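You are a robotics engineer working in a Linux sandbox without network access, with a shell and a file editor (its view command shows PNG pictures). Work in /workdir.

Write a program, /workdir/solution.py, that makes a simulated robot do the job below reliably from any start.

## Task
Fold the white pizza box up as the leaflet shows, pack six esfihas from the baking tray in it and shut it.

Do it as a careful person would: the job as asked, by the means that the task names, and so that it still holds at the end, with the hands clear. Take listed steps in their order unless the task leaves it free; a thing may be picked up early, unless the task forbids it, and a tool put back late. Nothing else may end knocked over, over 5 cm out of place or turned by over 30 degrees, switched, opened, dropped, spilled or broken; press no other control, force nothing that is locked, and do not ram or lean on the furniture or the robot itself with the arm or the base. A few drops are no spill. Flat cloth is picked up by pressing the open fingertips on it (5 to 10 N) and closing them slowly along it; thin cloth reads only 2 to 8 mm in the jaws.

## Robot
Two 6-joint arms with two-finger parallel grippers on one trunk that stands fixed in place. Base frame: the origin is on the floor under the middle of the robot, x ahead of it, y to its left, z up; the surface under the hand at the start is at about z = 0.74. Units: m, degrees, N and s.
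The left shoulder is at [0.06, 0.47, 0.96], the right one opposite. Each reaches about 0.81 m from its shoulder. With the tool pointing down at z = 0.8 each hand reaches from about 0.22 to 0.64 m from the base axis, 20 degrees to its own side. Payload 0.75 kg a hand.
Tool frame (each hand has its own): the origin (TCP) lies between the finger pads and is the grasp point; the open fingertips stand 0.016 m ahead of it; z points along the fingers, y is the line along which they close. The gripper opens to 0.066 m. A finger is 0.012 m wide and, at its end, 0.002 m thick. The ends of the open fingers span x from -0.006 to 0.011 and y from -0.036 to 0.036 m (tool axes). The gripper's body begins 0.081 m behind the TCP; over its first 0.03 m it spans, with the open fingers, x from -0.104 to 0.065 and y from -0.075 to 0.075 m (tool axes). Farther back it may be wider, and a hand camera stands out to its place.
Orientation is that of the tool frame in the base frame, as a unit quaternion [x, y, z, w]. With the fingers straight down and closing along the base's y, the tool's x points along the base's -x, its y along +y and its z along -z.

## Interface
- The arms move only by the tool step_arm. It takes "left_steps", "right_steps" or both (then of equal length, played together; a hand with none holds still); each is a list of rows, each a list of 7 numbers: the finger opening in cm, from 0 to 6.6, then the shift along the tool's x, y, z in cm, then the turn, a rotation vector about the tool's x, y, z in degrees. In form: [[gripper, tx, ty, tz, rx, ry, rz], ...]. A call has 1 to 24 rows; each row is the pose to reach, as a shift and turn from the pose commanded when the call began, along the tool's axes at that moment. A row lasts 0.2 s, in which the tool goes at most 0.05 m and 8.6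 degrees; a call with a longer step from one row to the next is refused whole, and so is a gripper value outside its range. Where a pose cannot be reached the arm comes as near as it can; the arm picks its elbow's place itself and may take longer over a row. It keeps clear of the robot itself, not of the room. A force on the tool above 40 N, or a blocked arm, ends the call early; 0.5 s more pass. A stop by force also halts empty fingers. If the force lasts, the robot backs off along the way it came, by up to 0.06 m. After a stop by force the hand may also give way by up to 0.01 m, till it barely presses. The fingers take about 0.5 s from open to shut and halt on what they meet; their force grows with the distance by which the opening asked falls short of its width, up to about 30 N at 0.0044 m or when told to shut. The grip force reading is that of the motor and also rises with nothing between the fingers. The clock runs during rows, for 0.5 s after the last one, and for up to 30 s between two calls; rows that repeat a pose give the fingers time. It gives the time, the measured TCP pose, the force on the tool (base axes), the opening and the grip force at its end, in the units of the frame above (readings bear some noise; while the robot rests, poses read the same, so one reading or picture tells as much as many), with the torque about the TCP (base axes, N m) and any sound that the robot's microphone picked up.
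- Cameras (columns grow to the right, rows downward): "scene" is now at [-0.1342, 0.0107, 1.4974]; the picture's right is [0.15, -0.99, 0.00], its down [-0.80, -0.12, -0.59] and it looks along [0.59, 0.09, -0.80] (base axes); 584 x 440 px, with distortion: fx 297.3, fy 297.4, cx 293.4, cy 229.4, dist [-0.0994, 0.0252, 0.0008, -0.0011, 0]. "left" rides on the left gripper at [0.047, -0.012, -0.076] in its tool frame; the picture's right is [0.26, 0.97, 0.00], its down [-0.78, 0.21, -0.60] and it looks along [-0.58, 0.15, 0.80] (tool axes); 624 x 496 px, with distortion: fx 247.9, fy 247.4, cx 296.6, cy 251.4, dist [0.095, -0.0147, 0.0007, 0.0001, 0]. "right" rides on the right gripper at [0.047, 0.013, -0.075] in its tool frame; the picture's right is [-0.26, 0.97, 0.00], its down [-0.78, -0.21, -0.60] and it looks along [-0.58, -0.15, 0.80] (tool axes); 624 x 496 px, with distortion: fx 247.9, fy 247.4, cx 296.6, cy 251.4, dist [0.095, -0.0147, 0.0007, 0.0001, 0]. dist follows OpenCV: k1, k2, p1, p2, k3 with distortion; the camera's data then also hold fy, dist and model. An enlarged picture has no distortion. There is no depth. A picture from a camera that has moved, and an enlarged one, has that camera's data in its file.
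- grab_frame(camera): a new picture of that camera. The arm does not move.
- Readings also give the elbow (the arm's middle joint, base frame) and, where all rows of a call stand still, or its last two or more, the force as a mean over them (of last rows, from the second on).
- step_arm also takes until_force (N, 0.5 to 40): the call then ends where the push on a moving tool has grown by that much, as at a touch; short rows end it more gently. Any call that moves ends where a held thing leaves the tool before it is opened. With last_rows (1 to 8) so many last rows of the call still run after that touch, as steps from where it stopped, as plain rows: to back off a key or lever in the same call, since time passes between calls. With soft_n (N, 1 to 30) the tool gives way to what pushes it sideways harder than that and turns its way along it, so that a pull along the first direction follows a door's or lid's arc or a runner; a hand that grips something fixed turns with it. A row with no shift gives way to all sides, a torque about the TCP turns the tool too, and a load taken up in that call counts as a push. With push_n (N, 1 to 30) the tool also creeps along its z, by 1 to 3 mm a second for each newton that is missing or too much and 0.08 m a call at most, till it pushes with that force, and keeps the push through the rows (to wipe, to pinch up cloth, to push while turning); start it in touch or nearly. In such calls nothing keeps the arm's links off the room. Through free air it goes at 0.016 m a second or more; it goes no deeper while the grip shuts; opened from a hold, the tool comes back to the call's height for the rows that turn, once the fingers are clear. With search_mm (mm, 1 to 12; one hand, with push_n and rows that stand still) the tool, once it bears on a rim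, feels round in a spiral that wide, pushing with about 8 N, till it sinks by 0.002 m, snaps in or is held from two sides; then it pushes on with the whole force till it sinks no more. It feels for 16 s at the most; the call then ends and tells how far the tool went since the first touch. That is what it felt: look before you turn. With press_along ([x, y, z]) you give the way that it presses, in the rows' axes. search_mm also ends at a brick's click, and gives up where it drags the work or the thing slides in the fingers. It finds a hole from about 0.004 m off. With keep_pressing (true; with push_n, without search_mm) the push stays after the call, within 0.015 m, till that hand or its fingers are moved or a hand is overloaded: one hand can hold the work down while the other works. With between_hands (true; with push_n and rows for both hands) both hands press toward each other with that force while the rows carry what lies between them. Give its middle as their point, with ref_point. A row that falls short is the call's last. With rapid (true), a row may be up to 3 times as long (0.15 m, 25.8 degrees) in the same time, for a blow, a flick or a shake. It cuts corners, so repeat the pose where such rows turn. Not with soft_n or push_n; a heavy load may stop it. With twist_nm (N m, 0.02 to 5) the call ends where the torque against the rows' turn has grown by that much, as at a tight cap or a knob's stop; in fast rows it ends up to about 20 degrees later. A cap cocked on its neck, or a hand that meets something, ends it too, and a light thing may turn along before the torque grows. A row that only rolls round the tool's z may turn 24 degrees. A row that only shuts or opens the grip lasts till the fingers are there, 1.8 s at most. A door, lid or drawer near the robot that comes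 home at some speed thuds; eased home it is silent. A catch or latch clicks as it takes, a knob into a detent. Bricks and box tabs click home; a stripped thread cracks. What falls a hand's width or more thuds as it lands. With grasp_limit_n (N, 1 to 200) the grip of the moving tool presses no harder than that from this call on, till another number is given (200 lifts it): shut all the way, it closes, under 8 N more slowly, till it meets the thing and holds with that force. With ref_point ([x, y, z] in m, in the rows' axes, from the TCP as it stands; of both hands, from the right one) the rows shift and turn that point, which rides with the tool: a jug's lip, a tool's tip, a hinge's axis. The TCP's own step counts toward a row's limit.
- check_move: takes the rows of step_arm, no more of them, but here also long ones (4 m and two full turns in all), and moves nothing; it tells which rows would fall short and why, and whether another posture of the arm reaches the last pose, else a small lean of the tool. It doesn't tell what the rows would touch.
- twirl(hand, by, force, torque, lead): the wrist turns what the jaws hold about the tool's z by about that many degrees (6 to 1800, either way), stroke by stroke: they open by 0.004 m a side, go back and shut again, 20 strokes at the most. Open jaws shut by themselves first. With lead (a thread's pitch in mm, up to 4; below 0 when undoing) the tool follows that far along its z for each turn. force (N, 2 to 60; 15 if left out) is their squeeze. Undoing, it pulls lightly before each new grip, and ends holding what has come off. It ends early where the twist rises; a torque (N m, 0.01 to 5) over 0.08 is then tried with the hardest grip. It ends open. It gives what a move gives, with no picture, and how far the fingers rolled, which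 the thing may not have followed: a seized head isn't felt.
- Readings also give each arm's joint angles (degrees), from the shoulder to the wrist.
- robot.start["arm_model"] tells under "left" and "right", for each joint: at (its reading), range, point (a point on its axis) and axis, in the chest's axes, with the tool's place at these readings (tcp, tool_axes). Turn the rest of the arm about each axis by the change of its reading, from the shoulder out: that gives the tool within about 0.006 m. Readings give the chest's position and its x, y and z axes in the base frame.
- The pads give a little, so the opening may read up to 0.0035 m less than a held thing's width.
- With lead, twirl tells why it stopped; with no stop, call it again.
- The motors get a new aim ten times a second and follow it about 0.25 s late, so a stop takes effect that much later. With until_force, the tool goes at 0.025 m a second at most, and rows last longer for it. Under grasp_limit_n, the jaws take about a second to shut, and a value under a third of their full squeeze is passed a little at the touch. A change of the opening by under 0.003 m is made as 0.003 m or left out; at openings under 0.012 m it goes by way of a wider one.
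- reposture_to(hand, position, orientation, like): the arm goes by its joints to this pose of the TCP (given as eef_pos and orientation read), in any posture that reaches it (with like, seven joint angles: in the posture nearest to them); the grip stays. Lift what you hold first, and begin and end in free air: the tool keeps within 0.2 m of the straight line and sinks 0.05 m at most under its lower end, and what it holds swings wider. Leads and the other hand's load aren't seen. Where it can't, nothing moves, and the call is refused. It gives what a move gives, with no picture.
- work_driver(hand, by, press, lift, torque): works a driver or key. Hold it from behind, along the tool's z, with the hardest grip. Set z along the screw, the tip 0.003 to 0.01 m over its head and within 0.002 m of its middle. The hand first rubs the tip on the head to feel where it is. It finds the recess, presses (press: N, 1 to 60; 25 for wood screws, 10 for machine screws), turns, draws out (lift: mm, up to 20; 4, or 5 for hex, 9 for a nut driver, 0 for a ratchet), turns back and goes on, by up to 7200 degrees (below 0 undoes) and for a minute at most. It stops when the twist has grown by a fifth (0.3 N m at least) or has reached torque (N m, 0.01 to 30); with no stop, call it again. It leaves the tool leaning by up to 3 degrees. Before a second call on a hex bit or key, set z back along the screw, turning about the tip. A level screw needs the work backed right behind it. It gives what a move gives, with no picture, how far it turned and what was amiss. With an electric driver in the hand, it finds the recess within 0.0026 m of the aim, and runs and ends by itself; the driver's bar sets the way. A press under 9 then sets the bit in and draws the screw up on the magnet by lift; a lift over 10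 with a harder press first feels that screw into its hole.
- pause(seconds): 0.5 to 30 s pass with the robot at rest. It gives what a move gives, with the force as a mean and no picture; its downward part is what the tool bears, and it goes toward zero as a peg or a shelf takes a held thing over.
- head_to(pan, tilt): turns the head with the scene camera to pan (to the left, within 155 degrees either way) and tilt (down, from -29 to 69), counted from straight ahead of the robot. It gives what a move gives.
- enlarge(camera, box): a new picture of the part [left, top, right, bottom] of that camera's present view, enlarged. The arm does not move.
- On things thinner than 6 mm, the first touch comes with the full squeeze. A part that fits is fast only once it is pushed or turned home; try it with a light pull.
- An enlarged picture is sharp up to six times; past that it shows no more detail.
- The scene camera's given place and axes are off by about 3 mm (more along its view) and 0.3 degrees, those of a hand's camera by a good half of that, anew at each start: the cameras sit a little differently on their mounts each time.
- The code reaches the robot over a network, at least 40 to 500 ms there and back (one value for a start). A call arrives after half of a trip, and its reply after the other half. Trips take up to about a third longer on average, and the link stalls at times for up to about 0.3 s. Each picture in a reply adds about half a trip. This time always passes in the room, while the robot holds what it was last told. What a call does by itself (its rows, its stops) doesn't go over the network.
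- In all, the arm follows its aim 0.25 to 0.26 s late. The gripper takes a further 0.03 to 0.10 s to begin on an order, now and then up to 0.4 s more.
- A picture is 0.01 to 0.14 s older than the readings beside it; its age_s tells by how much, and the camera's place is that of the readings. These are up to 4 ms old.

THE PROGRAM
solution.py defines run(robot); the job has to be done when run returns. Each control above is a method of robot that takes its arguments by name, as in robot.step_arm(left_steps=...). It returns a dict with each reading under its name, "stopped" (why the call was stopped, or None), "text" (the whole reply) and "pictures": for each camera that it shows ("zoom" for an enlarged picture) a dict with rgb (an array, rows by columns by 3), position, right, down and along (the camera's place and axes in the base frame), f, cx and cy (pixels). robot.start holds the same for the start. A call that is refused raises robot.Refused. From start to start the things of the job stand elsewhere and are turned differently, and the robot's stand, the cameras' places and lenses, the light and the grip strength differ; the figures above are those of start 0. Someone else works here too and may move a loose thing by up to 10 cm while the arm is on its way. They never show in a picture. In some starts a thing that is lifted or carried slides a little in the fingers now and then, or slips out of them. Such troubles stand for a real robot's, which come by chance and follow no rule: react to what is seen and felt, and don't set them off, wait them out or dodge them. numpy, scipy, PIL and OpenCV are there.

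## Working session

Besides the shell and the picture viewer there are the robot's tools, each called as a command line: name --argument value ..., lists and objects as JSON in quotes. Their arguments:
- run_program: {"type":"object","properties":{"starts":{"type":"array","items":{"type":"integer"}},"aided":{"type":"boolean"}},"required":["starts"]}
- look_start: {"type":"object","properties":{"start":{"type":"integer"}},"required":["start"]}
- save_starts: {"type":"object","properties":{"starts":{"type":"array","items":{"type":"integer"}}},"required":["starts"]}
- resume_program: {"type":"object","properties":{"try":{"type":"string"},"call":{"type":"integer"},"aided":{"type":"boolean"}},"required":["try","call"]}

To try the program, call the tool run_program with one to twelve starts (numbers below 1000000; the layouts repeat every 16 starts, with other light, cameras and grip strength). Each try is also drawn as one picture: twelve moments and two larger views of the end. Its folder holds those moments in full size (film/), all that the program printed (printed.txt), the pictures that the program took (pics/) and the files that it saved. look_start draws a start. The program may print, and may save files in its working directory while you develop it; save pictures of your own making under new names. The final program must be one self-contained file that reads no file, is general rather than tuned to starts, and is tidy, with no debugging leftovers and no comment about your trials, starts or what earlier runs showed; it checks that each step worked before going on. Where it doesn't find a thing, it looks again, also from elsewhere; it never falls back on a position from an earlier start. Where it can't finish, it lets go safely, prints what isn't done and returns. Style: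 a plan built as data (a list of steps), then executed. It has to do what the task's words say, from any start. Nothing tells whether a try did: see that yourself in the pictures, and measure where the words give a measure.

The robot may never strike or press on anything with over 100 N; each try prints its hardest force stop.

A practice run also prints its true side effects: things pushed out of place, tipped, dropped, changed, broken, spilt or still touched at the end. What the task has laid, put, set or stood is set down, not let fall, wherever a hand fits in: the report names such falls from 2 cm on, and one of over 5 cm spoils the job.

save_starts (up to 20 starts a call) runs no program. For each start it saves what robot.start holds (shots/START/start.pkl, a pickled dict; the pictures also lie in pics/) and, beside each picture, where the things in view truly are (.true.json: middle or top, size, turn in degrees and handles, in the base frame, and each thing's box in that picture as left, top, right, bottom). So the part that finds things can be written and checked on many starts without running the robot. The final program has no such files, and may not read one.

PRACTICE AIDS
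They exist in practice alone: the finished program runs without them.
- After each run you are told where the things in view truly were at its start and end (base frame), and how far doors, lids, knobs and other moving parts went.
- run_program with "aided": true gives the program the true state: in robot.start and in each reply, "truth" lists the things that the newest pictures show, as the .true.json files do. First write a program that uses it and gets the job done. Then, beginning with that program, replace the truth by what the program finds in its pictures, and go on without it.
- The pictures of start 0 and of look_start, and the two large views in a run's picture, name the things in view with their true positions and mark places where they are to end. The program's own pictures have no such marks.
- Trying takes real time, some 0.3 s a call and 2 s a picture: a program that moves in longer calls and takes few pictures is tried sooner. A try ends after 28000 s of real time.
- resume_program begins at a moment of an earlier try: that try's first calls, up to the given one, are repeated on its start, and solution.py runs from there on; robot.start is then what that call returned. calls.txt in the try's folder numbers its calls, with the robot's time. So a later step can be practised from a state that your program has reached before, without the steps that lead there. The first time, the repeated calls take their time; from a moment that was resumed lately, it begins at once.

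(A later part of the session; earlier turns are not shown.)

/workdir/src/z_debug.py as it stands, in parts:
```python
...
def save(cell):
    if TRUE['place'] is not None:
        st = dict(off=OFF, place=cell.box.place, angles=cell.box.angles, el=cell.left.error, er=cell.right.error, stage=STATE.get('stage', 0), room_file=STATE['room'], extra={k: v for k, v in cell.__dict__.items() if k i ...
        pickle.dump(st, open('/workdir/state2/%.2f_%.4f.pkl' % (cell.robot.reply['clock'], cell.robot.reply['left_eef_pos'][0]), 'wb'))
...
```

View /tmp/a.png

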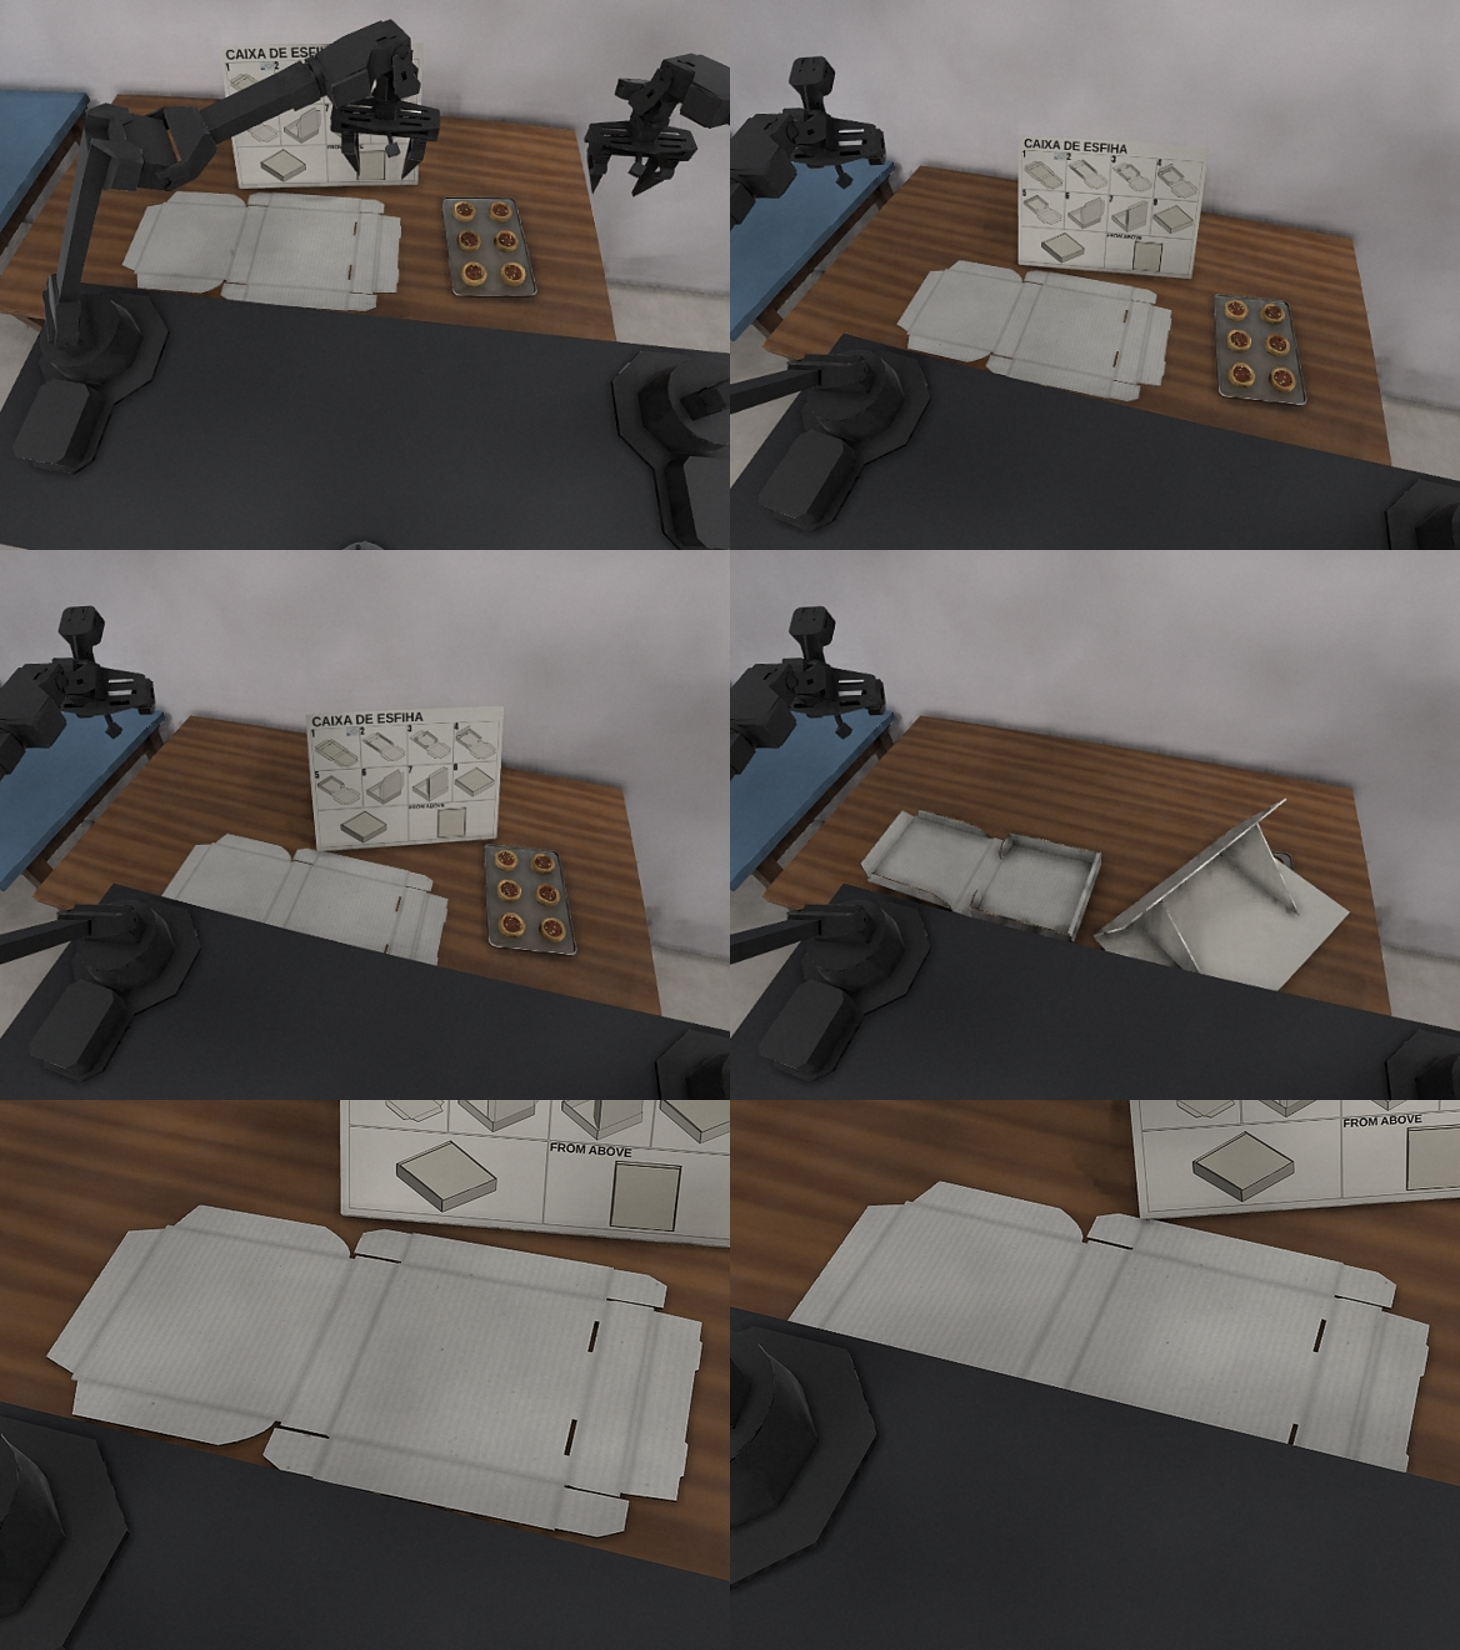

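```bash
cd /workdir/runs/123_start19; cat printed.txt | tail -20 | cut -c1-250; ls pics/*.png | head -30 | tr '\n' ' '; python -c "
from PIL import Image, ImageDraw
import glob
fs=sorted(glob.glob('pics/*left.png'))[1:13]
ims=[Image.open(f).convert('RGB').resize((468,372)) for f in fs]
W=Image.new('RGB',(468*4,372*3))
for i,m in enumerate(ims):
    ImageDraw.Draw(m).text((5,5),fs[i],fill=(255,255,0)); W.paste(m,((i%4)*468,(i//4)*372))
W.save('/tmp/a.png')"; cat /workdir/src/d_arm.py
```

```text
done calls 875 real 2246 wt=91 iw=88 fw=89 nfe=90 ffe=90 ns=91 fs=92 f=57 fW=93 nW=94 bw=8 fbe=82 nbe=82
pics/000_left.png pics/000_right.png pics/000_scene.png pics/005_scene.png pics/006_zoom.png pics/008_left.png pics/011_left.png pics/015_left.png pics/018_left.png pics/023_left.png pics/027_left.png pics/032_left.png pics/035_left.png pics/037_left.png pics/041_left.png pics/046_left.png pics/050_scene.png pics/051_zoom.png pics/053_left.png pics/057_left.png pics/061_left.png pics/066_left.png pics/071_left.png pics/076_left.png pics/079_left.png pics/082_left.png pics/087_left.png pics/090_left.png pics/104_left.png pics/105_zoom.png # ---------------------------------------------------------------- the arms

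SHOULDER = {'left': np.array([60.0, 470, 960]), 'right': np.array([60.0, -470, 960])}
SIGNS = {'left': np.array([-1.0, 1, 1, -1, 1, -1]), 'right': np.ones(6)}
UPPER_ARM, FOREARM, HAND = np.array([59.55, 0, 300]), 300.0, 199.7
LOWEST, HIGHEST = np.array([-175, -104, 22, -175, -105, -175]), np.array([175, 63, 165, 175, 120, 175])
STIFFNESS = np.array([43.0, 230, 220, 70, 35, 10])  # N m / rad
LIKELY_ERROR = np.array([2, 1.5, 1.5, 3, 3, 3, 8, 8, 4, 2, 2, 2, 0.3, 0.3, 0.3])
PARKED = np.array([-15.0, -40, 125, 0, 45, 0])
TIP, CAMERA, OPEN = np.array([3, 0, 13.5]), np.array([47.0, 0, -76]), 66.0
SIGHT = about(1, -14)[:, 2]  # from the camera, through the part of its picture that the fingers leave free
HULL = np.array([(x, side * y, z) for side in (1, -1) for x, y, z in (
    (0, 36, 13), (0, 75, -81), (0, 75, -111), (-104, 30, -90), (65, 22, -76), (28, 28, -200), (-28, 28, -200))]) - TIP
# Wrist postures: bent down, bent up, or with the whole arm in one upright plane.
BENT, FLIPPED, PLANAR = 1, -1, 0


class Pose(namedtuple('Pose', 'point axes grip', defaults=[None])):
    """The point between the fingertips, the tool's axes and the opening."""

    def above(self, height):
        return self._replace(point=self.point + height * UP)


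def forward(side, joints):
    """TCP and tool axes, and a point and the axis of each joint."""
    angles = np.moveaxis(joints * SIGNS[side], -1, 0)
    R, point, pivots, hinges = np.eye(3), SHOULDER[side], [], []
    links = {1: UPPER_ARM, 2: UP * FOREARM, 5: UP * HAND}
    for k, axis in enumerate((2, 1, 1, 2, 1, 2)):
        R = R @ about(axis, angles[k])
        pivots.append(point)
        hinges.append(R[..., axis] * SIGNS[side][k])
        point = point + R @ links.get(k, np.zeros(3))
    return point, R, np.stack(np.broadcast_arrays(*pivots), -2), np.stack(hinges, -2)


def bearing(v):
    return np.degrees(np.arctan2(v[..., 1], v[..., 0]))


def arccos(x):
    return np.degrees(np.arccos(np.clip(x, -1, 1)))


def inverse(side, tcp, axes, posture):
    """Joint angles for a tool pose; out of reach, those of the stretched arm."""
    wrist = tcp - axes[..., 2] * HAND - SHOULDER[side]
    waist, reach, upper = bearing(wrist), np.linalg.norm(wrist, axis=-1), np.linalg.norm(UPPER_ARM)
    slope, crook = arccos(wrist[..., 2] / reach), arccos(UPPER_ARM[2] / upper)
    shoulder = slope - crook - arccos((upper ** 2 + reach ** 2 - FOREARM ** 2) / (2 * upper * reach))
    fore = slope + arccos((FOREARM ** 2 + reach ** 2 - upper ** 2) / (2 * FOREARM * reach))
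    M = about(1, -fore) @ about(2, -waist) @ axes
    if posture == PLANAR:
        hand = 0 * waist, bearing(M[..., [2, 0], 2]), bearing(M[..., 1, [1, 0]])
    else:
        hand = (bearing(posture * M[..., 2]), posture * arccos(M[..., 2, 2]),
                bearing(posture * M[..., 2, :] * [-1, 1, 1]))
    return np.stack([waist, shoulder, fore - shoulder, *hand], -1) * SIGNS[side]


def sag_and_friction(side, joints):
    """How far each joint sags under the arm's weight, and how far it trails a move."""
    _, R, pivots, hinges = forward(side, joints)
    shoulder, elbow, wrist = pivots[[0, 2, 3]]
    load = np.zeros(6)
    for centre, mass, last in ((0.35 * shoulder + 0.65 * elbow, 0.8, 1), ((elbow + wrist) / 2, 0.95, 2),
                               (wrist + 90 * R[:, 2], 0.75, 5)):
        load += mass * 9.81e-3 * (np.cross(centre - pivots, -UP) * hinges).sum(1) * (np.arange(6) <= last)
    return (load * [0, 0.155, 0.145, 0.5, 0.8, 0],
            [0.33, 0.1, 0.43, 0.12, 0.13, 0.3] + abs(load) * [0, 0.08, 0, 0, 0.07, 0])


def stack(poses):
    return np.array([p.point for p in poses]), np.array([p.axes for p in poses])


def hull_of(points, axes):
    return points[..., None, :] + HULL @ np.swapaxes(axes, -1, -2)


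class Arm:
    """One arm, commanded in true poses: it allows for its measured errors, sag, friction and softness."""

    def __init__(self, cell, side):
        self.cell, self.side = cell, side
        self.error = np.zeros(15)  # joint offsets, shoulder shift, camera shift and turn
        self.measured, self.posture, self.drift = False, BENT, np.zeros(6)
        self.sent, self.grip, self.goal = self.joints(), self.width, self.pose()

    def read(self, name):
        return self.cell.reply[self.side + '_' + name]

    @property
    def width(self):
        return 1000 * self.read('gripper_width')

    def joints(self):
        """The joint readings, made finer by the pose reading."""
        rough = np.delete(self.read('joint angles'), 2)
        fine = inverse(self.side, 1000 * np.array(self.read('eef_pos')),
                       Rotation.from_quat(self.read('orientation')).as_matrix(), BENT if rough[4] >= 0 else FLIPPED)
        return fine if abs(fine - rough).max() < 0.5 else rough

    def pose(self, joints=None):
        tcp, axes = forward(self.side, (self.joints() if joints is None else joints) + self.error[:6])[:2]
        return Pose(tcp + axes @ TIP + self.error[6:9], axes)

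    def solve(self, points, axes, posture):
        points = points - self.error[6:9]
        if posture == PLANAR:
            aimed = about(2, bearing(points - SHOULDER[self.side])) @ about(1, arccos(axes[..., 2, 2]))
            axes = aimed @ about(2, bearing((np.swapaxes(aimed, -1, -2) @ axes)[..., 1, [1, 0]]))
        return inverse(self.side, points - axes @ TIP, axes, posture) - self.error[:6]

    def azimuth(self, point):
        return bearing(point - self.error[6:9] - SHOULDER[self.side])

    def margin(self, points, axes, posture):
        """The least room along a path: degrees to the joints' limits, millimetres to things around."""
        joints = np.unwrap(self.solve(points, axes, posture), period=360, axis=-2)
        room = np.minimum(joints - LOWEST, HIGHEST - joints).min(-1)
        if posture != PLANAR:
            room = np.minimum(room, abs(joints[..., 4]) - 12)
        return np.minimum(room, self.clearance(points, axes)).min(-1)

    def clearance(self, points, axes):
        """The hand's room from the robot's own platform and shoulder, and from the things around."""
        hull = hull_of(points, axes)
        x, y, z = np.moveaxis(hull - self.error[6:9] - SHOULDER[self.side], -1, 0)
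        robot = np.minimum(np.maximum(x - 128, z + 65), np.hypot(x, y) - 115)
        return np.minimum(robot, self.cell.room.for_hand(hull)).min(-1)

    def resync(self):
        """After a stop the command is the pose that the arm had then; it has sagged from there since."""
        self.sent = self.joints() - 0.8 * sag_and_friction(self.side, self.joints())[0]

    def send(self, aims, grips, **options):
        """Play joint aims and openings as rows."""
        rows, joints, grip = [], self.sent, self.grip
        for aim, opening in zip(aims, grips):
            (p0, R0), (p1, R1) = forward(self.side, joints)[:2], forward(self.side, aim)[:2]
            count = int(max(np.linalg.norm(p1 - p0) / 44, np.linalg.norm(turn_of(R0.T @ R1)) / 8)) + 1
            rows += [[joints + (aim - joints) * k / count, grip + (opening - grip) * k / count]
                     for k in range(1, count + 1)]
            joints, grip = aim, opening
        # The gripper makes no change under 3 mm, so small ones are gathered.
        grip, last, way = self.grip, 0, 0
        for index, row in enumerate(rows):
            if abs(row[1] - grip) > 3.05:
                grip, last, way = row[1], index, np.sign(row[1] - grip)
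            row[1] = grip
        if (grips[-1] - grip) * way > 0:
            for row in rows[last:]:
                row[1] = grips[-1]
        while rows:
            p0, R0 = forward(self.side, self.sent)[:2]
            played = []
            for joints, grip in rows[:24]:
                p, R = forward(self.side, joints)[:2]
                played.append(np.r_[np.clip(grip, 0, OPEN) / 10, (p - p0) @ R0 / 10, turn_of(R0.T @ R)].tolist())
            reply = self.cell.call('step_arm', **{self.side + '_steps': played}, **options)
            stop = reply['stopped'] or ('out of reach' if 'out of reach' in reply['text'] else '')
            count = int(re.search(r'row (\d+)', stop + ' row 24').group(1))
            self.sent, self.grip = rows[:count][-1]
            rows = rows[count:] or rows[-1:] * bool(stop)
            if stop:
                for arm in (self.cell.left, self.cell.right) if reply['stopped'] else [self]:
                    arm.resync()
                if 'left the tool' in stop:
                    return self.send(*zip(*rows), **options)
                self.goal = self.pose()
                raise Retry(stop)

    def path(self, poses, push=0.0, step=12, swing=5, **options):
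        """Follow poses in straight lines, pushing down (or along a vector) with that many newtons."""
        force = -UP * push if np.isscalar(push) else push
        point, axes, grip = self.goal.point, self.goal.axes, self.grip
        targets, grips = [], [grip]
        for pose in poses:
            spin, opening = turn_of(axes.T @ pose.axes), grip if pose.grip is None else pose.grip
            count = int(max(np.linalg.norm(pose.point - point) / step, np.linalg.norm(spin) / swing, 1e-3) + 0.999)
            for t in np.arange(1, count + 1) / count:
                targets.append(self.solve(point + (pose.point - point) * t, axes @ turn(spin * t), self.posture))
                grips.append(grip + (opening - grip) * t)
            point, axes, grip = pose.point, pose.axes, opening
        before, aims = self.joints(), []
        if abs(np.diff([before] + targets, axis=0)).max() > 60 or min(q[2] for q in targets) < 14:
            raise Retry('out of reach')
        for target in targets:
            sag, friction = sag_and_friction(self.side, target)
            tcp, R, pivots, hinges = forward(self.side, target)
            give = np.degrees(np.cross(tcp + R @ TIP - pivots, force) * hinges).sum(1) / 1000 / STIFFNESS
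            self.drift = np.clip(self.drift + 2 * np.clip((target - before) / 0.08, -1, 1), -1, 1)
            if not aims:
                aims.append(before - sag + 0.8 * friction * self.drift + give)
            aims.append(target - sag + friction * self.drift + give)
            before = target
        self.goal = Pose(point, axes)
        self.send(aims, grips, **options)

    def move(self, point, push=0.0, **options):
        self.path([Pose(point, self.goal.axes)], push, **options)

    def press_on(self, poses, push, **options):
        """Follow poses with a firm push, eased where the force comes near a stop; returns the push that is left."""
        for first in range(0, len(poses), 3):
            push -= np.clip(np.linalg.norm(self.read('force')) - 25, 0, push / 2)
            self.path(poses[first:first + 3], push, **options)
        return push

    def bear(self, push):
        """Press from where the hand stands, with no joint about to slip either way."""
        self.goal, self.drift = self.pose(), np.zeros(6)
        self.path([self.goal], push)

    def fingers(self, opening, **options):
        self.send([self.sent], [opening], **options)

    def settle(self):
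        """Take up what is left between the hand and its goal."""
        for _ in range(3):
            if np.linalg.norm(self.pose().point - self.goal.point) < 1:
                return
            target = self.solve(self.goal.point, self.goal.axes, self.posture)
            miss, (sag, friction) = target - self.joints(), sag_and_friction(self.side, target)
            way = np.sign(miss) * (abs(miss) > 0.05)
            aim = np.where(way * self.drift > 0.9, self.sent + miss, target - sag + friction * way)
            self.drift = np.where(way == 0, self.drift, way)
            self.send([np.where(way == 0, self.sent, aim)], [self.grip])

    def touch(self, pose, push):
        """Come down on a surface; returns how much higher it lies than the pose."""
        self.path([pose.above(8)])
        self.settle()
        self.move(pose.point - 4 * UP, push, step=4)
        higher = self.pose().point[2] - pose.point[2] - 1
        self.goal = Pose(pose.point + higher * UP, pose.axes)
        return higher

    def raised(self, joints, height):
        """These joints with the shoulder swung back until the hand is above that height."""
        tries = joints - np.outer(np.arange(0, 60, 1.5), [0, 1, 0, 0, 0, 0])
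        lowest = hull_of(*self.pose(tries)[:2])[..., 2].min(-1)
        return tries[np.minimum(lowest, TABLE + height).argmax()]

    def swing_to(self, joints, grip=None):
        """Go by the joints through free air, as near as the arm can come."""
        self.goal, self.drift = self.pose(joints), np.zeros(6)
        if abs(joints - self.joints()).max() > 1.5 or grip is not None and abs(grip - self.grip) > 3:
            try:
                self.send([joints - sag_and_friction(self.side, joints)[0]], [self.grip if grip is None else grip],
                          grasp_limit_n=200)
            except Retry as stop:
                if str(stop) != 'out of reach':
                    raise

    def reposture(self, start, end, depth=0):
        aim = end - sag_and_friction(self.side, end)[0]
        tcp, axes = forward(self.side, aim)[:2]
        try:
            reply = self.cell.call('reposture_to', hand=self.side, position=(tcp / 1000).tolist(),
                                   orientation=Rotation.from_matrix(axes).as_quat().tolist(),
                                   like=np.insert(aim, 2, 0).tolist())
        except Retry:
            if depth > 2:
                raise
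            self.reposture(start, (start + end) / 2, depth + 1)
            return self.reposture((start + end) / 2, end, depth + 1)
        self.sent = aim
        if reply['stopped']:
            self.resync()
            raise Retry(reply['stopped'])

    def travel(self, target, grip=None):
        """Open the fingers, rise clear of everything, cross over and come down on these joint angles."""
        if self.grip < OPEN - 4:
            self.fingers(OPEN)
        ceiling = self.cell.ceiling()
        for height in ceiling + np.array([40, 110, 190, 270]):
            start, end = self.raised(self.joints(), height), self.raised(target, height)
            points, axes = self.pose(np.linspace(start, end, 16))[:2]
            if hull_of(points, axes)[..., 2].min() > TABLE + ceiling + 15 and self.clearance(points, axes).min() > 0:
                break
        self.swing_to(start)
        self.reposture(start, end)
        self.swing_to(target, grip)

    def go(self, pose, posture):
        self.posture = posture
        self.travel(self.solve(pose.point, pose.axes, posture), pose.grip)

    def park(self):
        if abs(self.joints() - PARKED).max() > 5:
            self.travel(PARKED, OPEN)

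    def let_go(self):
        """Open the fingers till nothing presses on them, and draw them out."""
        self.goal = self.pose()
        if self.goal.point[2] < TABLE + 80:
            for opening in steps(min(self.width, OPEN - 1), OPEN, 16):
                self.fingers(opening)
                if self.read('gripper_force') < 1:
                    break
            self.move(self.goal.point + 10 * UP - 45 * self.goal.axes[:, 2], grasp_limit_n=200)

    def view(self):
        joints, picture = self.joints(), self.cell.robot.grab_frame(camera=self.side)['pictures'][self.side]
        view = View(picture, self.cell.room, 1.5, lambda *stated: self.camera(joints, stated, self.error))
        view.joints = joints
        return view

    def camera(self, joints, stated, error):
        """Where a camera that is stated to be there truly is, if the arm has these errors."""
        (p0, R0), (p1, R1) = (forward(self.side, joints + k * error[:6])[:2] for k in (0, 1))
        return (p1 + error[6:9] + R1 @ ((stated[0] - p0) @ R0 + error[9:12]),
                R1 @ turn(error[12:]) @ R0.T @ stated[1])

    def viewpoints(self, target, distance, tilts):
        """Poses and postures that have the target in sight."""
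        lowest = TABLE + self.cell.ceiling()
        for azimuth, tilt, posture in product(range(0, 360, 30), tilts, (BENT, FLIPPED)):
            axes = about(2, azimuth) @ about(1, 180 - tilt)
            point = target + axes @ (TIP - CAMERA - distance * SIGHT)
            if (point[2] > lowest and self.clearance(point, axes) > 20
                    and self.margin(point[None], axes[None], posture) > 3):
                yield Pose(point, axes, OPEN), posture

    def fit(self, views, touched=None):
        """Fit the arm's errors to aligned pictures and to its joints on touching the card; returns the worst miss."""
        def misses(error):
            cameras = [self.camera(view.joints, view.stated, error) for view in views]
            return np.array([view.firmness @ np.r_[eye - view.eye, turn_of(axes @ view.axes.T)]
                             for view, (eye, axes) in zip(views, cameras)])

        def residuals(error):
            self.error = error
            height = 0 if touched is None else self.pose(touched).point[2] - TABLE - CARD - 1
            return np.r_[misses(error).ravel(), error / LIKELY_ERROR, height / 0.5]

        self.error = least_squares(residuals, self.error, x_scale=LIKELY_ERROR, ftol=1e-4).x
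        return np.linalg.norm(misses(self.error), axis=1).max()
```

View /tmp/a.png

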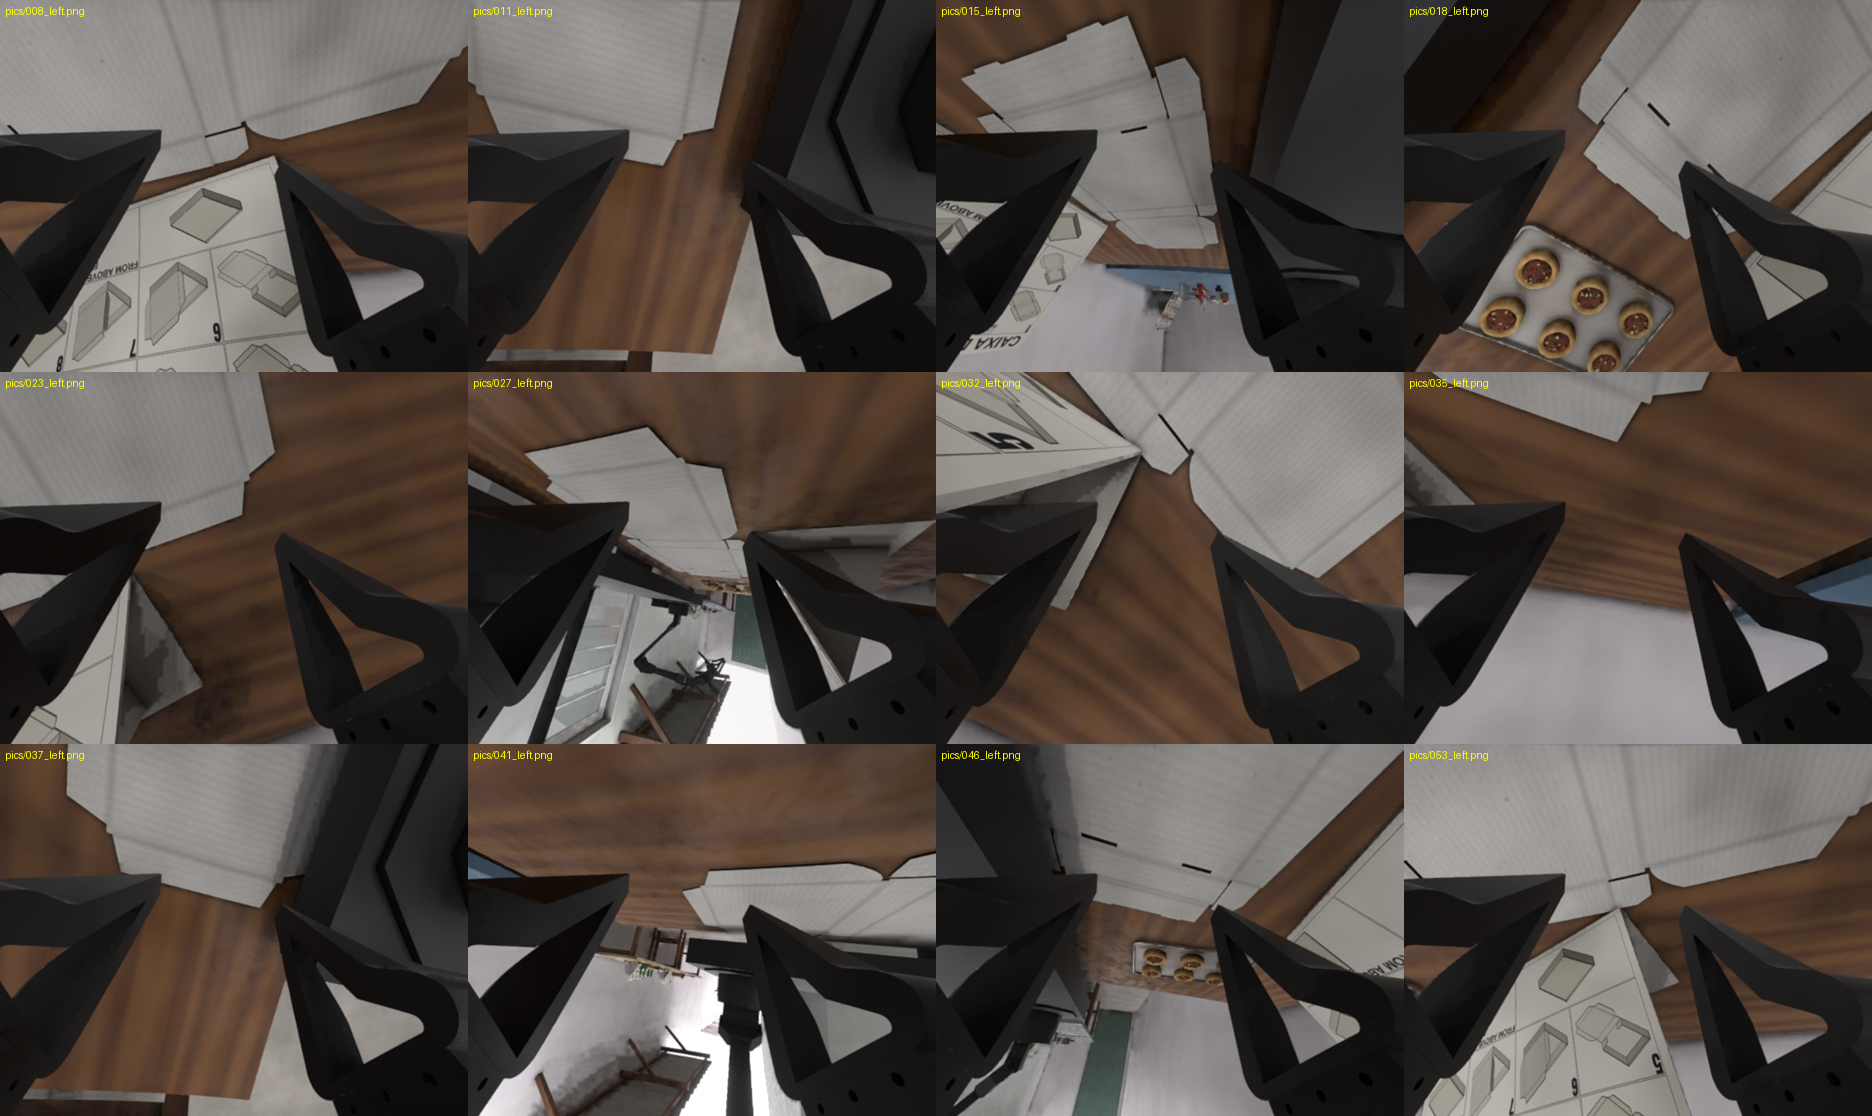

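```bash
cd /workdir/src; cat z_debug.py; cat t0.py; cat ../shots/3/*scene*.true.json 2>/dev/null | head -80; ls ../shots/3 ../shots/3/pics
```

```text
# ================= debug harness (not part of the final program)
import pickle, time, os, glob, traceback, sys, builtins
np.set_printoptions(suppress=True, precision=1, linewidth=200)
CFG = dict(stop=None, cheat=True, only_survey=False)
exec(open('/workdir/src/cfg.py').read())
LOG = open('log.txt', 'w', buffering=1)
def log(*a): builtins.print(*a, file=LOG)
print = log
AB = {n: ''.join(w[0] for w in n.split()) for n in NAMES}; AB.update({'far wing': 'fW', 'near wing': 'nW'})
def fmt(v, n=0): return ' '.join('%.*f' % (n, x) for x in v)
TRUE = {'angles': {}, 'place': None, 'tilt': 0, 'fresh': set(), 'es': []}
OFF = np.zeros(3)
def read_truth(reply):
    TRUE['fresh'] = set(); es = []
    for t in reply.get('truth') or []:
        n = t['name'].replace('white pizza box', '').strip().replace('left', 'near').replace('right', 'far').replace('lid wing', 'wing').replace('lid flap', 'flap')
        if n == '': TRUE['place'] = np.array([t['centre'][0] * 1000, t['centre'][1] * 1000, t['yaw']]) + OFF; TRUE['tilt'] = t.get('tilt', 0); TRUE['fresh'].add('base')
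        elif n in NAMES and 'now' in t: TRUE['angles'][n] = t['now']; TRUE['fresh'].add(n)
        elif n == 'esfiha': es.append(np.array(t['centre']) * 1000 + OFF * [1, 1, 0])
    if es: TRUE['es'] = es
class Spy:
    def __init__(s, robot): s.r = robot; s.start = robot.start; s.Refused = robot.Refused; s.n = 0; s.cell = None; s.last = {}; s.pics = 0; s.reply = robot.start; read_truth(robot.start)
    def __getattr__(s, name):
        def f(**k):
            r = getattr(s.r, name)(**k); s.n += 1; read_truth(r); c = s.cell
            if name in ('grab_frame', 'enlarge'): s.pics += 1; s.pic = r['pictures'][k['camera'] if name == 'grab_frame' else 'zoom']; return r
            s.reply = r
            ch = ' '.join('%s=%.0f' % (AB[n], a) for n, a in TRUE['angles'].items() if abs(a - s.last.get(n, 0)) > 1.2)
            s.last.update({n: a for n, a in TRUE['angles'].items() if abs(a - s.last.get(n, 0)) > 1.2})
            if name == 'step_arm' and c and c.box:
                h = 'left' if 'left_steps' in k else 'right'; arm = getattr(c, h); c.reply = r; p = arm.pose().point
                b = Box(TRUE['place']) if TRUE['place'] is not None else c.box
                who = [x.name for x in traceback.extract_stack()[:-1] if x.name not in ('send', 'call', 'path', 'move', 'press_on')][-1]
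                ex = [l for l in r['text'].split('\n') if not l.startswith(('clock', 'left_', 'right_', 'chest', 'head', 'stops so far', 'left joints allow', 'right joints allow'))]
                if who != 'swing_to' or ex or ch: log('   %d %s %s @ %s e %s F %s g %.1f %.0fN %s box %s %s %s' % (s.n, who, h[0], fmt(b.to_box(p)), fmt((p - arm.goal.point) @ b.axes), fmt(r[h + '_force']), arm.width, r[h + '_gripper_force'], ch, fmt(b.place), TRUE['tilt'] or '', str(ex)[:130] if ex else ''))
            elif r.get('stopped') or ch: log('   %d %s %s %s' % (s.n, name, r.get('stopped') or '', ch))
            return r
        return f
def true_box(box):
    b = box.bent(TRUE['angles']) if TRUE['angles'] else box.copy()
    if TRUE['place'] is not None and 'base' in TRUE['fresh']: b.place = np.where(abs(b.place - TRUE['place']) > [4, 4, 1.5], TRUE['place'], b.place)
    return b
SEEN = []
def compare(cell, tag, prior, outcomes):
    expected = {n for o in outcomes for n in o}
    spy, b = cell.robot, cell.box
    bad = {n: (b[n], TRUE['angles'][n]) for n in TRUE['fresh'] if n != 'base' and abs(b[n] - TRUE['angles'][n]) > (2 if n in ('lid', 'back wall') else 3.5)}
    d = b.place - TRUE['place'] if 'base' in TRUE['fresh'] else np.zeros(3)
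    log(' %s %d pic %d t %.0f place %s d %s' % (tag, spy.n, spy.pics, spy.reply['clock'], fmt(b.place), fmt(d, 1)), ' '.join('%s=%.0f' % (AB[n], b[n]) for n in NAMES if n in expected), 'BAD ' + ' '.join('%s %.0f/%.0f' % (AB[n], *v) for n, v in bad.items()) if bad else '')
    SEEN.append(dict(tag=tag, n=spy.n, pic=spy.pics, joints=cell.left.joints(), error=cell.left.error.copy(), prior=(prior.place, prior.angles), outcomes=outcomes, est=(b.place.copy(), b.angles.copy()), true=(TRUE['place'], dict(TRUE['angles']), set(TRUE['fresh']))))
    if CFG['cheat']:
        for n, v in bad.items():
            if abs(v[0] - v[1]) > 6: b.angles[NAMES.index(n)] = v[1]
def wrap(cls, name):
    old = getattr(cls, name)
    def deco(f): setattr(cls, name, lambda *a, **k: f(old, *a, **k))
    return deco
@wrap(Cell, 'look')
def _(old, cell):
    prior, outcomes = cell.box.copy(), cell.outcomes
    old(cell); compare(cell, 'LOOK', prior, outcomes); save(cell)
@wrap(Cell, 'take_stock')
def _(old, cell):
    old(cell); pickle.dump((cell.robot.pic, cell.box.place, cell.box.angles), open('zoom%d.pkl' % cell.robot.n, 'wb')); save(cell)
    log(' STOCK', cell.robot.n, np.round(cell.packed).astype(int).tolist(), len(cell.outside), 'true', [np.round(cell.box.to_box(e)).astype(int).tolist() for e in TRUE['es'] if outside_by(cell.box, e) < 20])
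@wrap(Cell, 'check_lid')
def _(old, cell):
    prior, outcomes = cell.box.copy(), cell.outcomes
    old(cell); pickle.dump((cell.robot.pic, prior.place, prior.angles, TRUE), open('lid%d.pkl' % cell.robot.n, 'wb')); compare(cell, 'LID', prior, outcomes); save(cell)
def save(cell):
    if TRUE['place'] is not None:
        st = dict(off=OFF, place=cell.box.place, angles=cell.box.angles, el=cell.left.error, er=cell.right.error, stage=STATE.get('stage', 0), room_file=STATE['room'], extra={k: v for k, v in cell.__dict__.items() if k in ('packed', 'outside', 'vacated', 'clicks', 'locked')}, mr=cell.right.measured, title=PLAN[STATE.get('stage', 0)].title)
        pickle.dump(st, open('/workdir/state2/%.2f_%.4f.pkl' % (cell.robot.reply['clock'], cell.robot.reply['left_eef_pos'][0]), 'wb'))
@wrap(Cell, 'approach')
def _(old, cell, crease, hover, posture, outcomes):
    prior = cell.box.copy(); old(cell, crease, hover, posture, outcomes); compare(cell, 'hover %s %s %+d %+d' % (AB[crease.name], fmt(crease.spot[:2]), crease.sign, posture), prior, [])
@wrap(Cell, 'confirm')
def _(old, cell, arm, *a):
    prior = cell.box.copy(); ok = old(cell, arm, *a)
    if not ok or arm.side == 'right' or cell.right.measured: compare(cell, 'confirm %s %s' % (arm.side, ok), prior, [])
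    return ok
@wrap(Cell, 'overview')
def _(old, cell):
    v = old(cell); pickle.dump(cell.robot.pic, open('overview%d.pkl' % cell.robot.n, 'wb')); return v
@wrap(Cell, 'measure')
def _(old, cell, arm, count):
    vs = old(cell, arm, count); log('MEASURED', arm.side, arm.error, 'box', cell.box.place, TRUE['place'])
    if arm.side == 'left' and TRUE['place'] is not None: OFF[:] += cell.box.place - TRUE['place']; TRUE['place'] = cell.box.place.copy()
    STATE['room'] = '/workdir/state2/room_%d.bin' % (abs(hash(cell.box.place.tobytes())) % 10 ** 9); pickle.dump(cell.room.__dict__, open(STATE['room'], 'wb'))
    return vs
PLAN = [st._replace(look=getattr(Cell, st.look.__name__)) for st in PLAN]
STATE = {}; T0 = time.time()
VIEWS = []
@wrap(Arm, 'view')
def _(old, arm):
    v = old(arm); b = arm.cell.box
    VIEWS.append(dict(pic=arm.cell.robot.pics, n=arm.cell.robot.n, side=arm.side, joints=v.joints, error=arm.error.copy(), place=b.place.copy(), angles=b.angles.copy(), true=(TRUE['place'], dict(TRUE['angles']), set(TRUE['fresh']), list(TRUE['es'])))); return v
@wrap(Cell, 'close_up')
def _(old, cell, points):
    v = old(cell, points); b = cell.box or Box((0, 0, 0))
    VIEWS.append(dict(pic=cell.robot.pics, n=cell.robot.n, side='scene', joints=cell.left.joints(), error=None, place=b.place.copy(), angles=b.angles.copy(), true=(TRUE['place'], dict(TRUE['angles']), set(TRUE['fresh']), list(TRUE['es'])))); return v
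_attempt, _work, _move_box, _Cell = attempt, work, move_box, Cell
def attempt(cell, step):
    log('STEP', step.move.__name__, *step.arguments[:1], 'call', cell.robot.n, 'real %.0f' % (time.time() - T0))
    if CFG['stop'] and CFG['stop'] in step.move.__name__ + ' ' + str(step.arguments[:1]): raise SystemExit
    return _attempt(cell, step)
def move_box(cell, *a): log(' MOVE'); return _move_box(cell, *a)
_pick_up = pick_up
def pick_up(arm, source, tilt): log(' PICK', arm.side, fmt(arm.cell.box.to_box(source)), tilt); return _pick_up(arm, source, tilt)
def work(cell, stage): STATE['stage'] = PLAN.index(stage); return _work(cell, stage)
def resume(spy):
    r = spy.start; f = min(glob.glob('/workdir/state2/*.pkl'), key=lambda f: abs(np.array(f[16:-4].split('_'), float) - [r['clock'], r['left_eef_pos'][0]]) @ [1, 100])
    st = pickle.load(open(f, 'rb')); OFF[:] = st['off']; read_truth(r); cell = spy.cell = _Cell(spy); cell.room.__dict__ = pickle.load(open(st['room_file'], 'rb')); STATE['room'] = st['room_file']
    cell.left.error, cell.right.error, cell.left.measured, cell.right.measured = st['el'], st['er'], True, st.get('mr', False); cell.box = true_box(Box(st['place'], st['angles'])); cell.__dict__.update(st['extra'])
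    for arm in (cell.left, cell.right): arm.goal = arm.pose()
    cell.overview()
    log('RESUMED', f, r['clock'], cell.box.place, cell.box.angles)
    if 'resume' in CFG: return CFG['resume'](cell)
    for stage in PLAN[st['stage'] + ('title' not in st):]:
        if not work(cell, stage): log('GAVE UP', stage.title); break
_run = run
def run(robot):
    global Cell
    spy, t0, end = Spy(robot), time.time(), 'done'
    def Cell(r): spy.cell = _Cell(r); return spy.cell
    try:
        if robot.start['clock'] > 0: resume(spy)
        elif CFG['only_survey']: Cell(spy).survey()
        else: _run(spy)
    except SystemExit: end = 'stopped'
    except Exception as e: log(traceback.format_exc()); end = repr(e)[:150]
    pickle.dump(SEEN, open('seen.pkl', 'wb')); pickle.dump(VIEWS, open('views.pkl', 'wb')); b = spy.cell.box
    builtins.print(end, 'calls', spy.n, 'real %.0f' % (time.time() - t0), ' '.join('%s=%.0f' % (AB[n], a) for n, a in (TRUE['angles'].items() or zip(NAMES, b.angles)) if abs(a) > 3))
    if not CFG.get('keep_view'): robot.head_to(pan=150, tilt=-25); robot.grab_frame(camera='scene')
import sys,glob,json,time,pickle
for f in sorted(glob.glob('/workdir/src/[a-r]_*.py')): exec(compile(open(f).read(),f,'exec'))
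from PIL import Image
np.set_printoptions(suppress=True,precision=1,linewidth=200)
def load(path):
    p=json.load(open(path.replace('.png','.json'))); p['rgb']=np.array(Image.open(path).convert('RGB')); return p
def draw(view,box,k=1):
    im=cv2.resize(np.clip(view.rgb*220,0,255).astype(np.uint8),None,fx=k,fy=k,interpolation=cv2.INTER_CUBIC); e=expected_edges(view,box); _,st,hid=edge_evidence(view,e,1.5)
    for p,s,h in zip(e.pixels,st.max(1),hid): cv2.circle(im,tuple(np.round(((p+.5)*k-.5)*16).astype(int)),14,(0,255,0) if s>0.12 else (255,0,0) if h>.5 else (0,80,255),-1,cv2.LINE_AA,4)
    return im
def montage(ims,c,path='/tmp/a.png'):
    h=max(i.shape[0] for i in ims); w=max(i.shape[1] for i in ims); W=np.zeros((h*-(-len(ims)//c),w*c,3),np.uint8)
    for i,m in enumerate(ims): W[i//c*h:i//c*h+m.shape[0],i%c*w:i%c*w+m.shape[1]]=m
    Image.fromarray(W).save(path)
def truth0(n): return json.load(open('/workdir/shots/%d/pics/000_scene.true.json'%n))
../shots/3:
pics
start.pkl

../shots/3/pics:
000_left.json
000_left.png
000_left.true.json
000_right.json
000_right.png
000_right.true.json
000_scene.json
000_scene.png
000_scene.true.json
```

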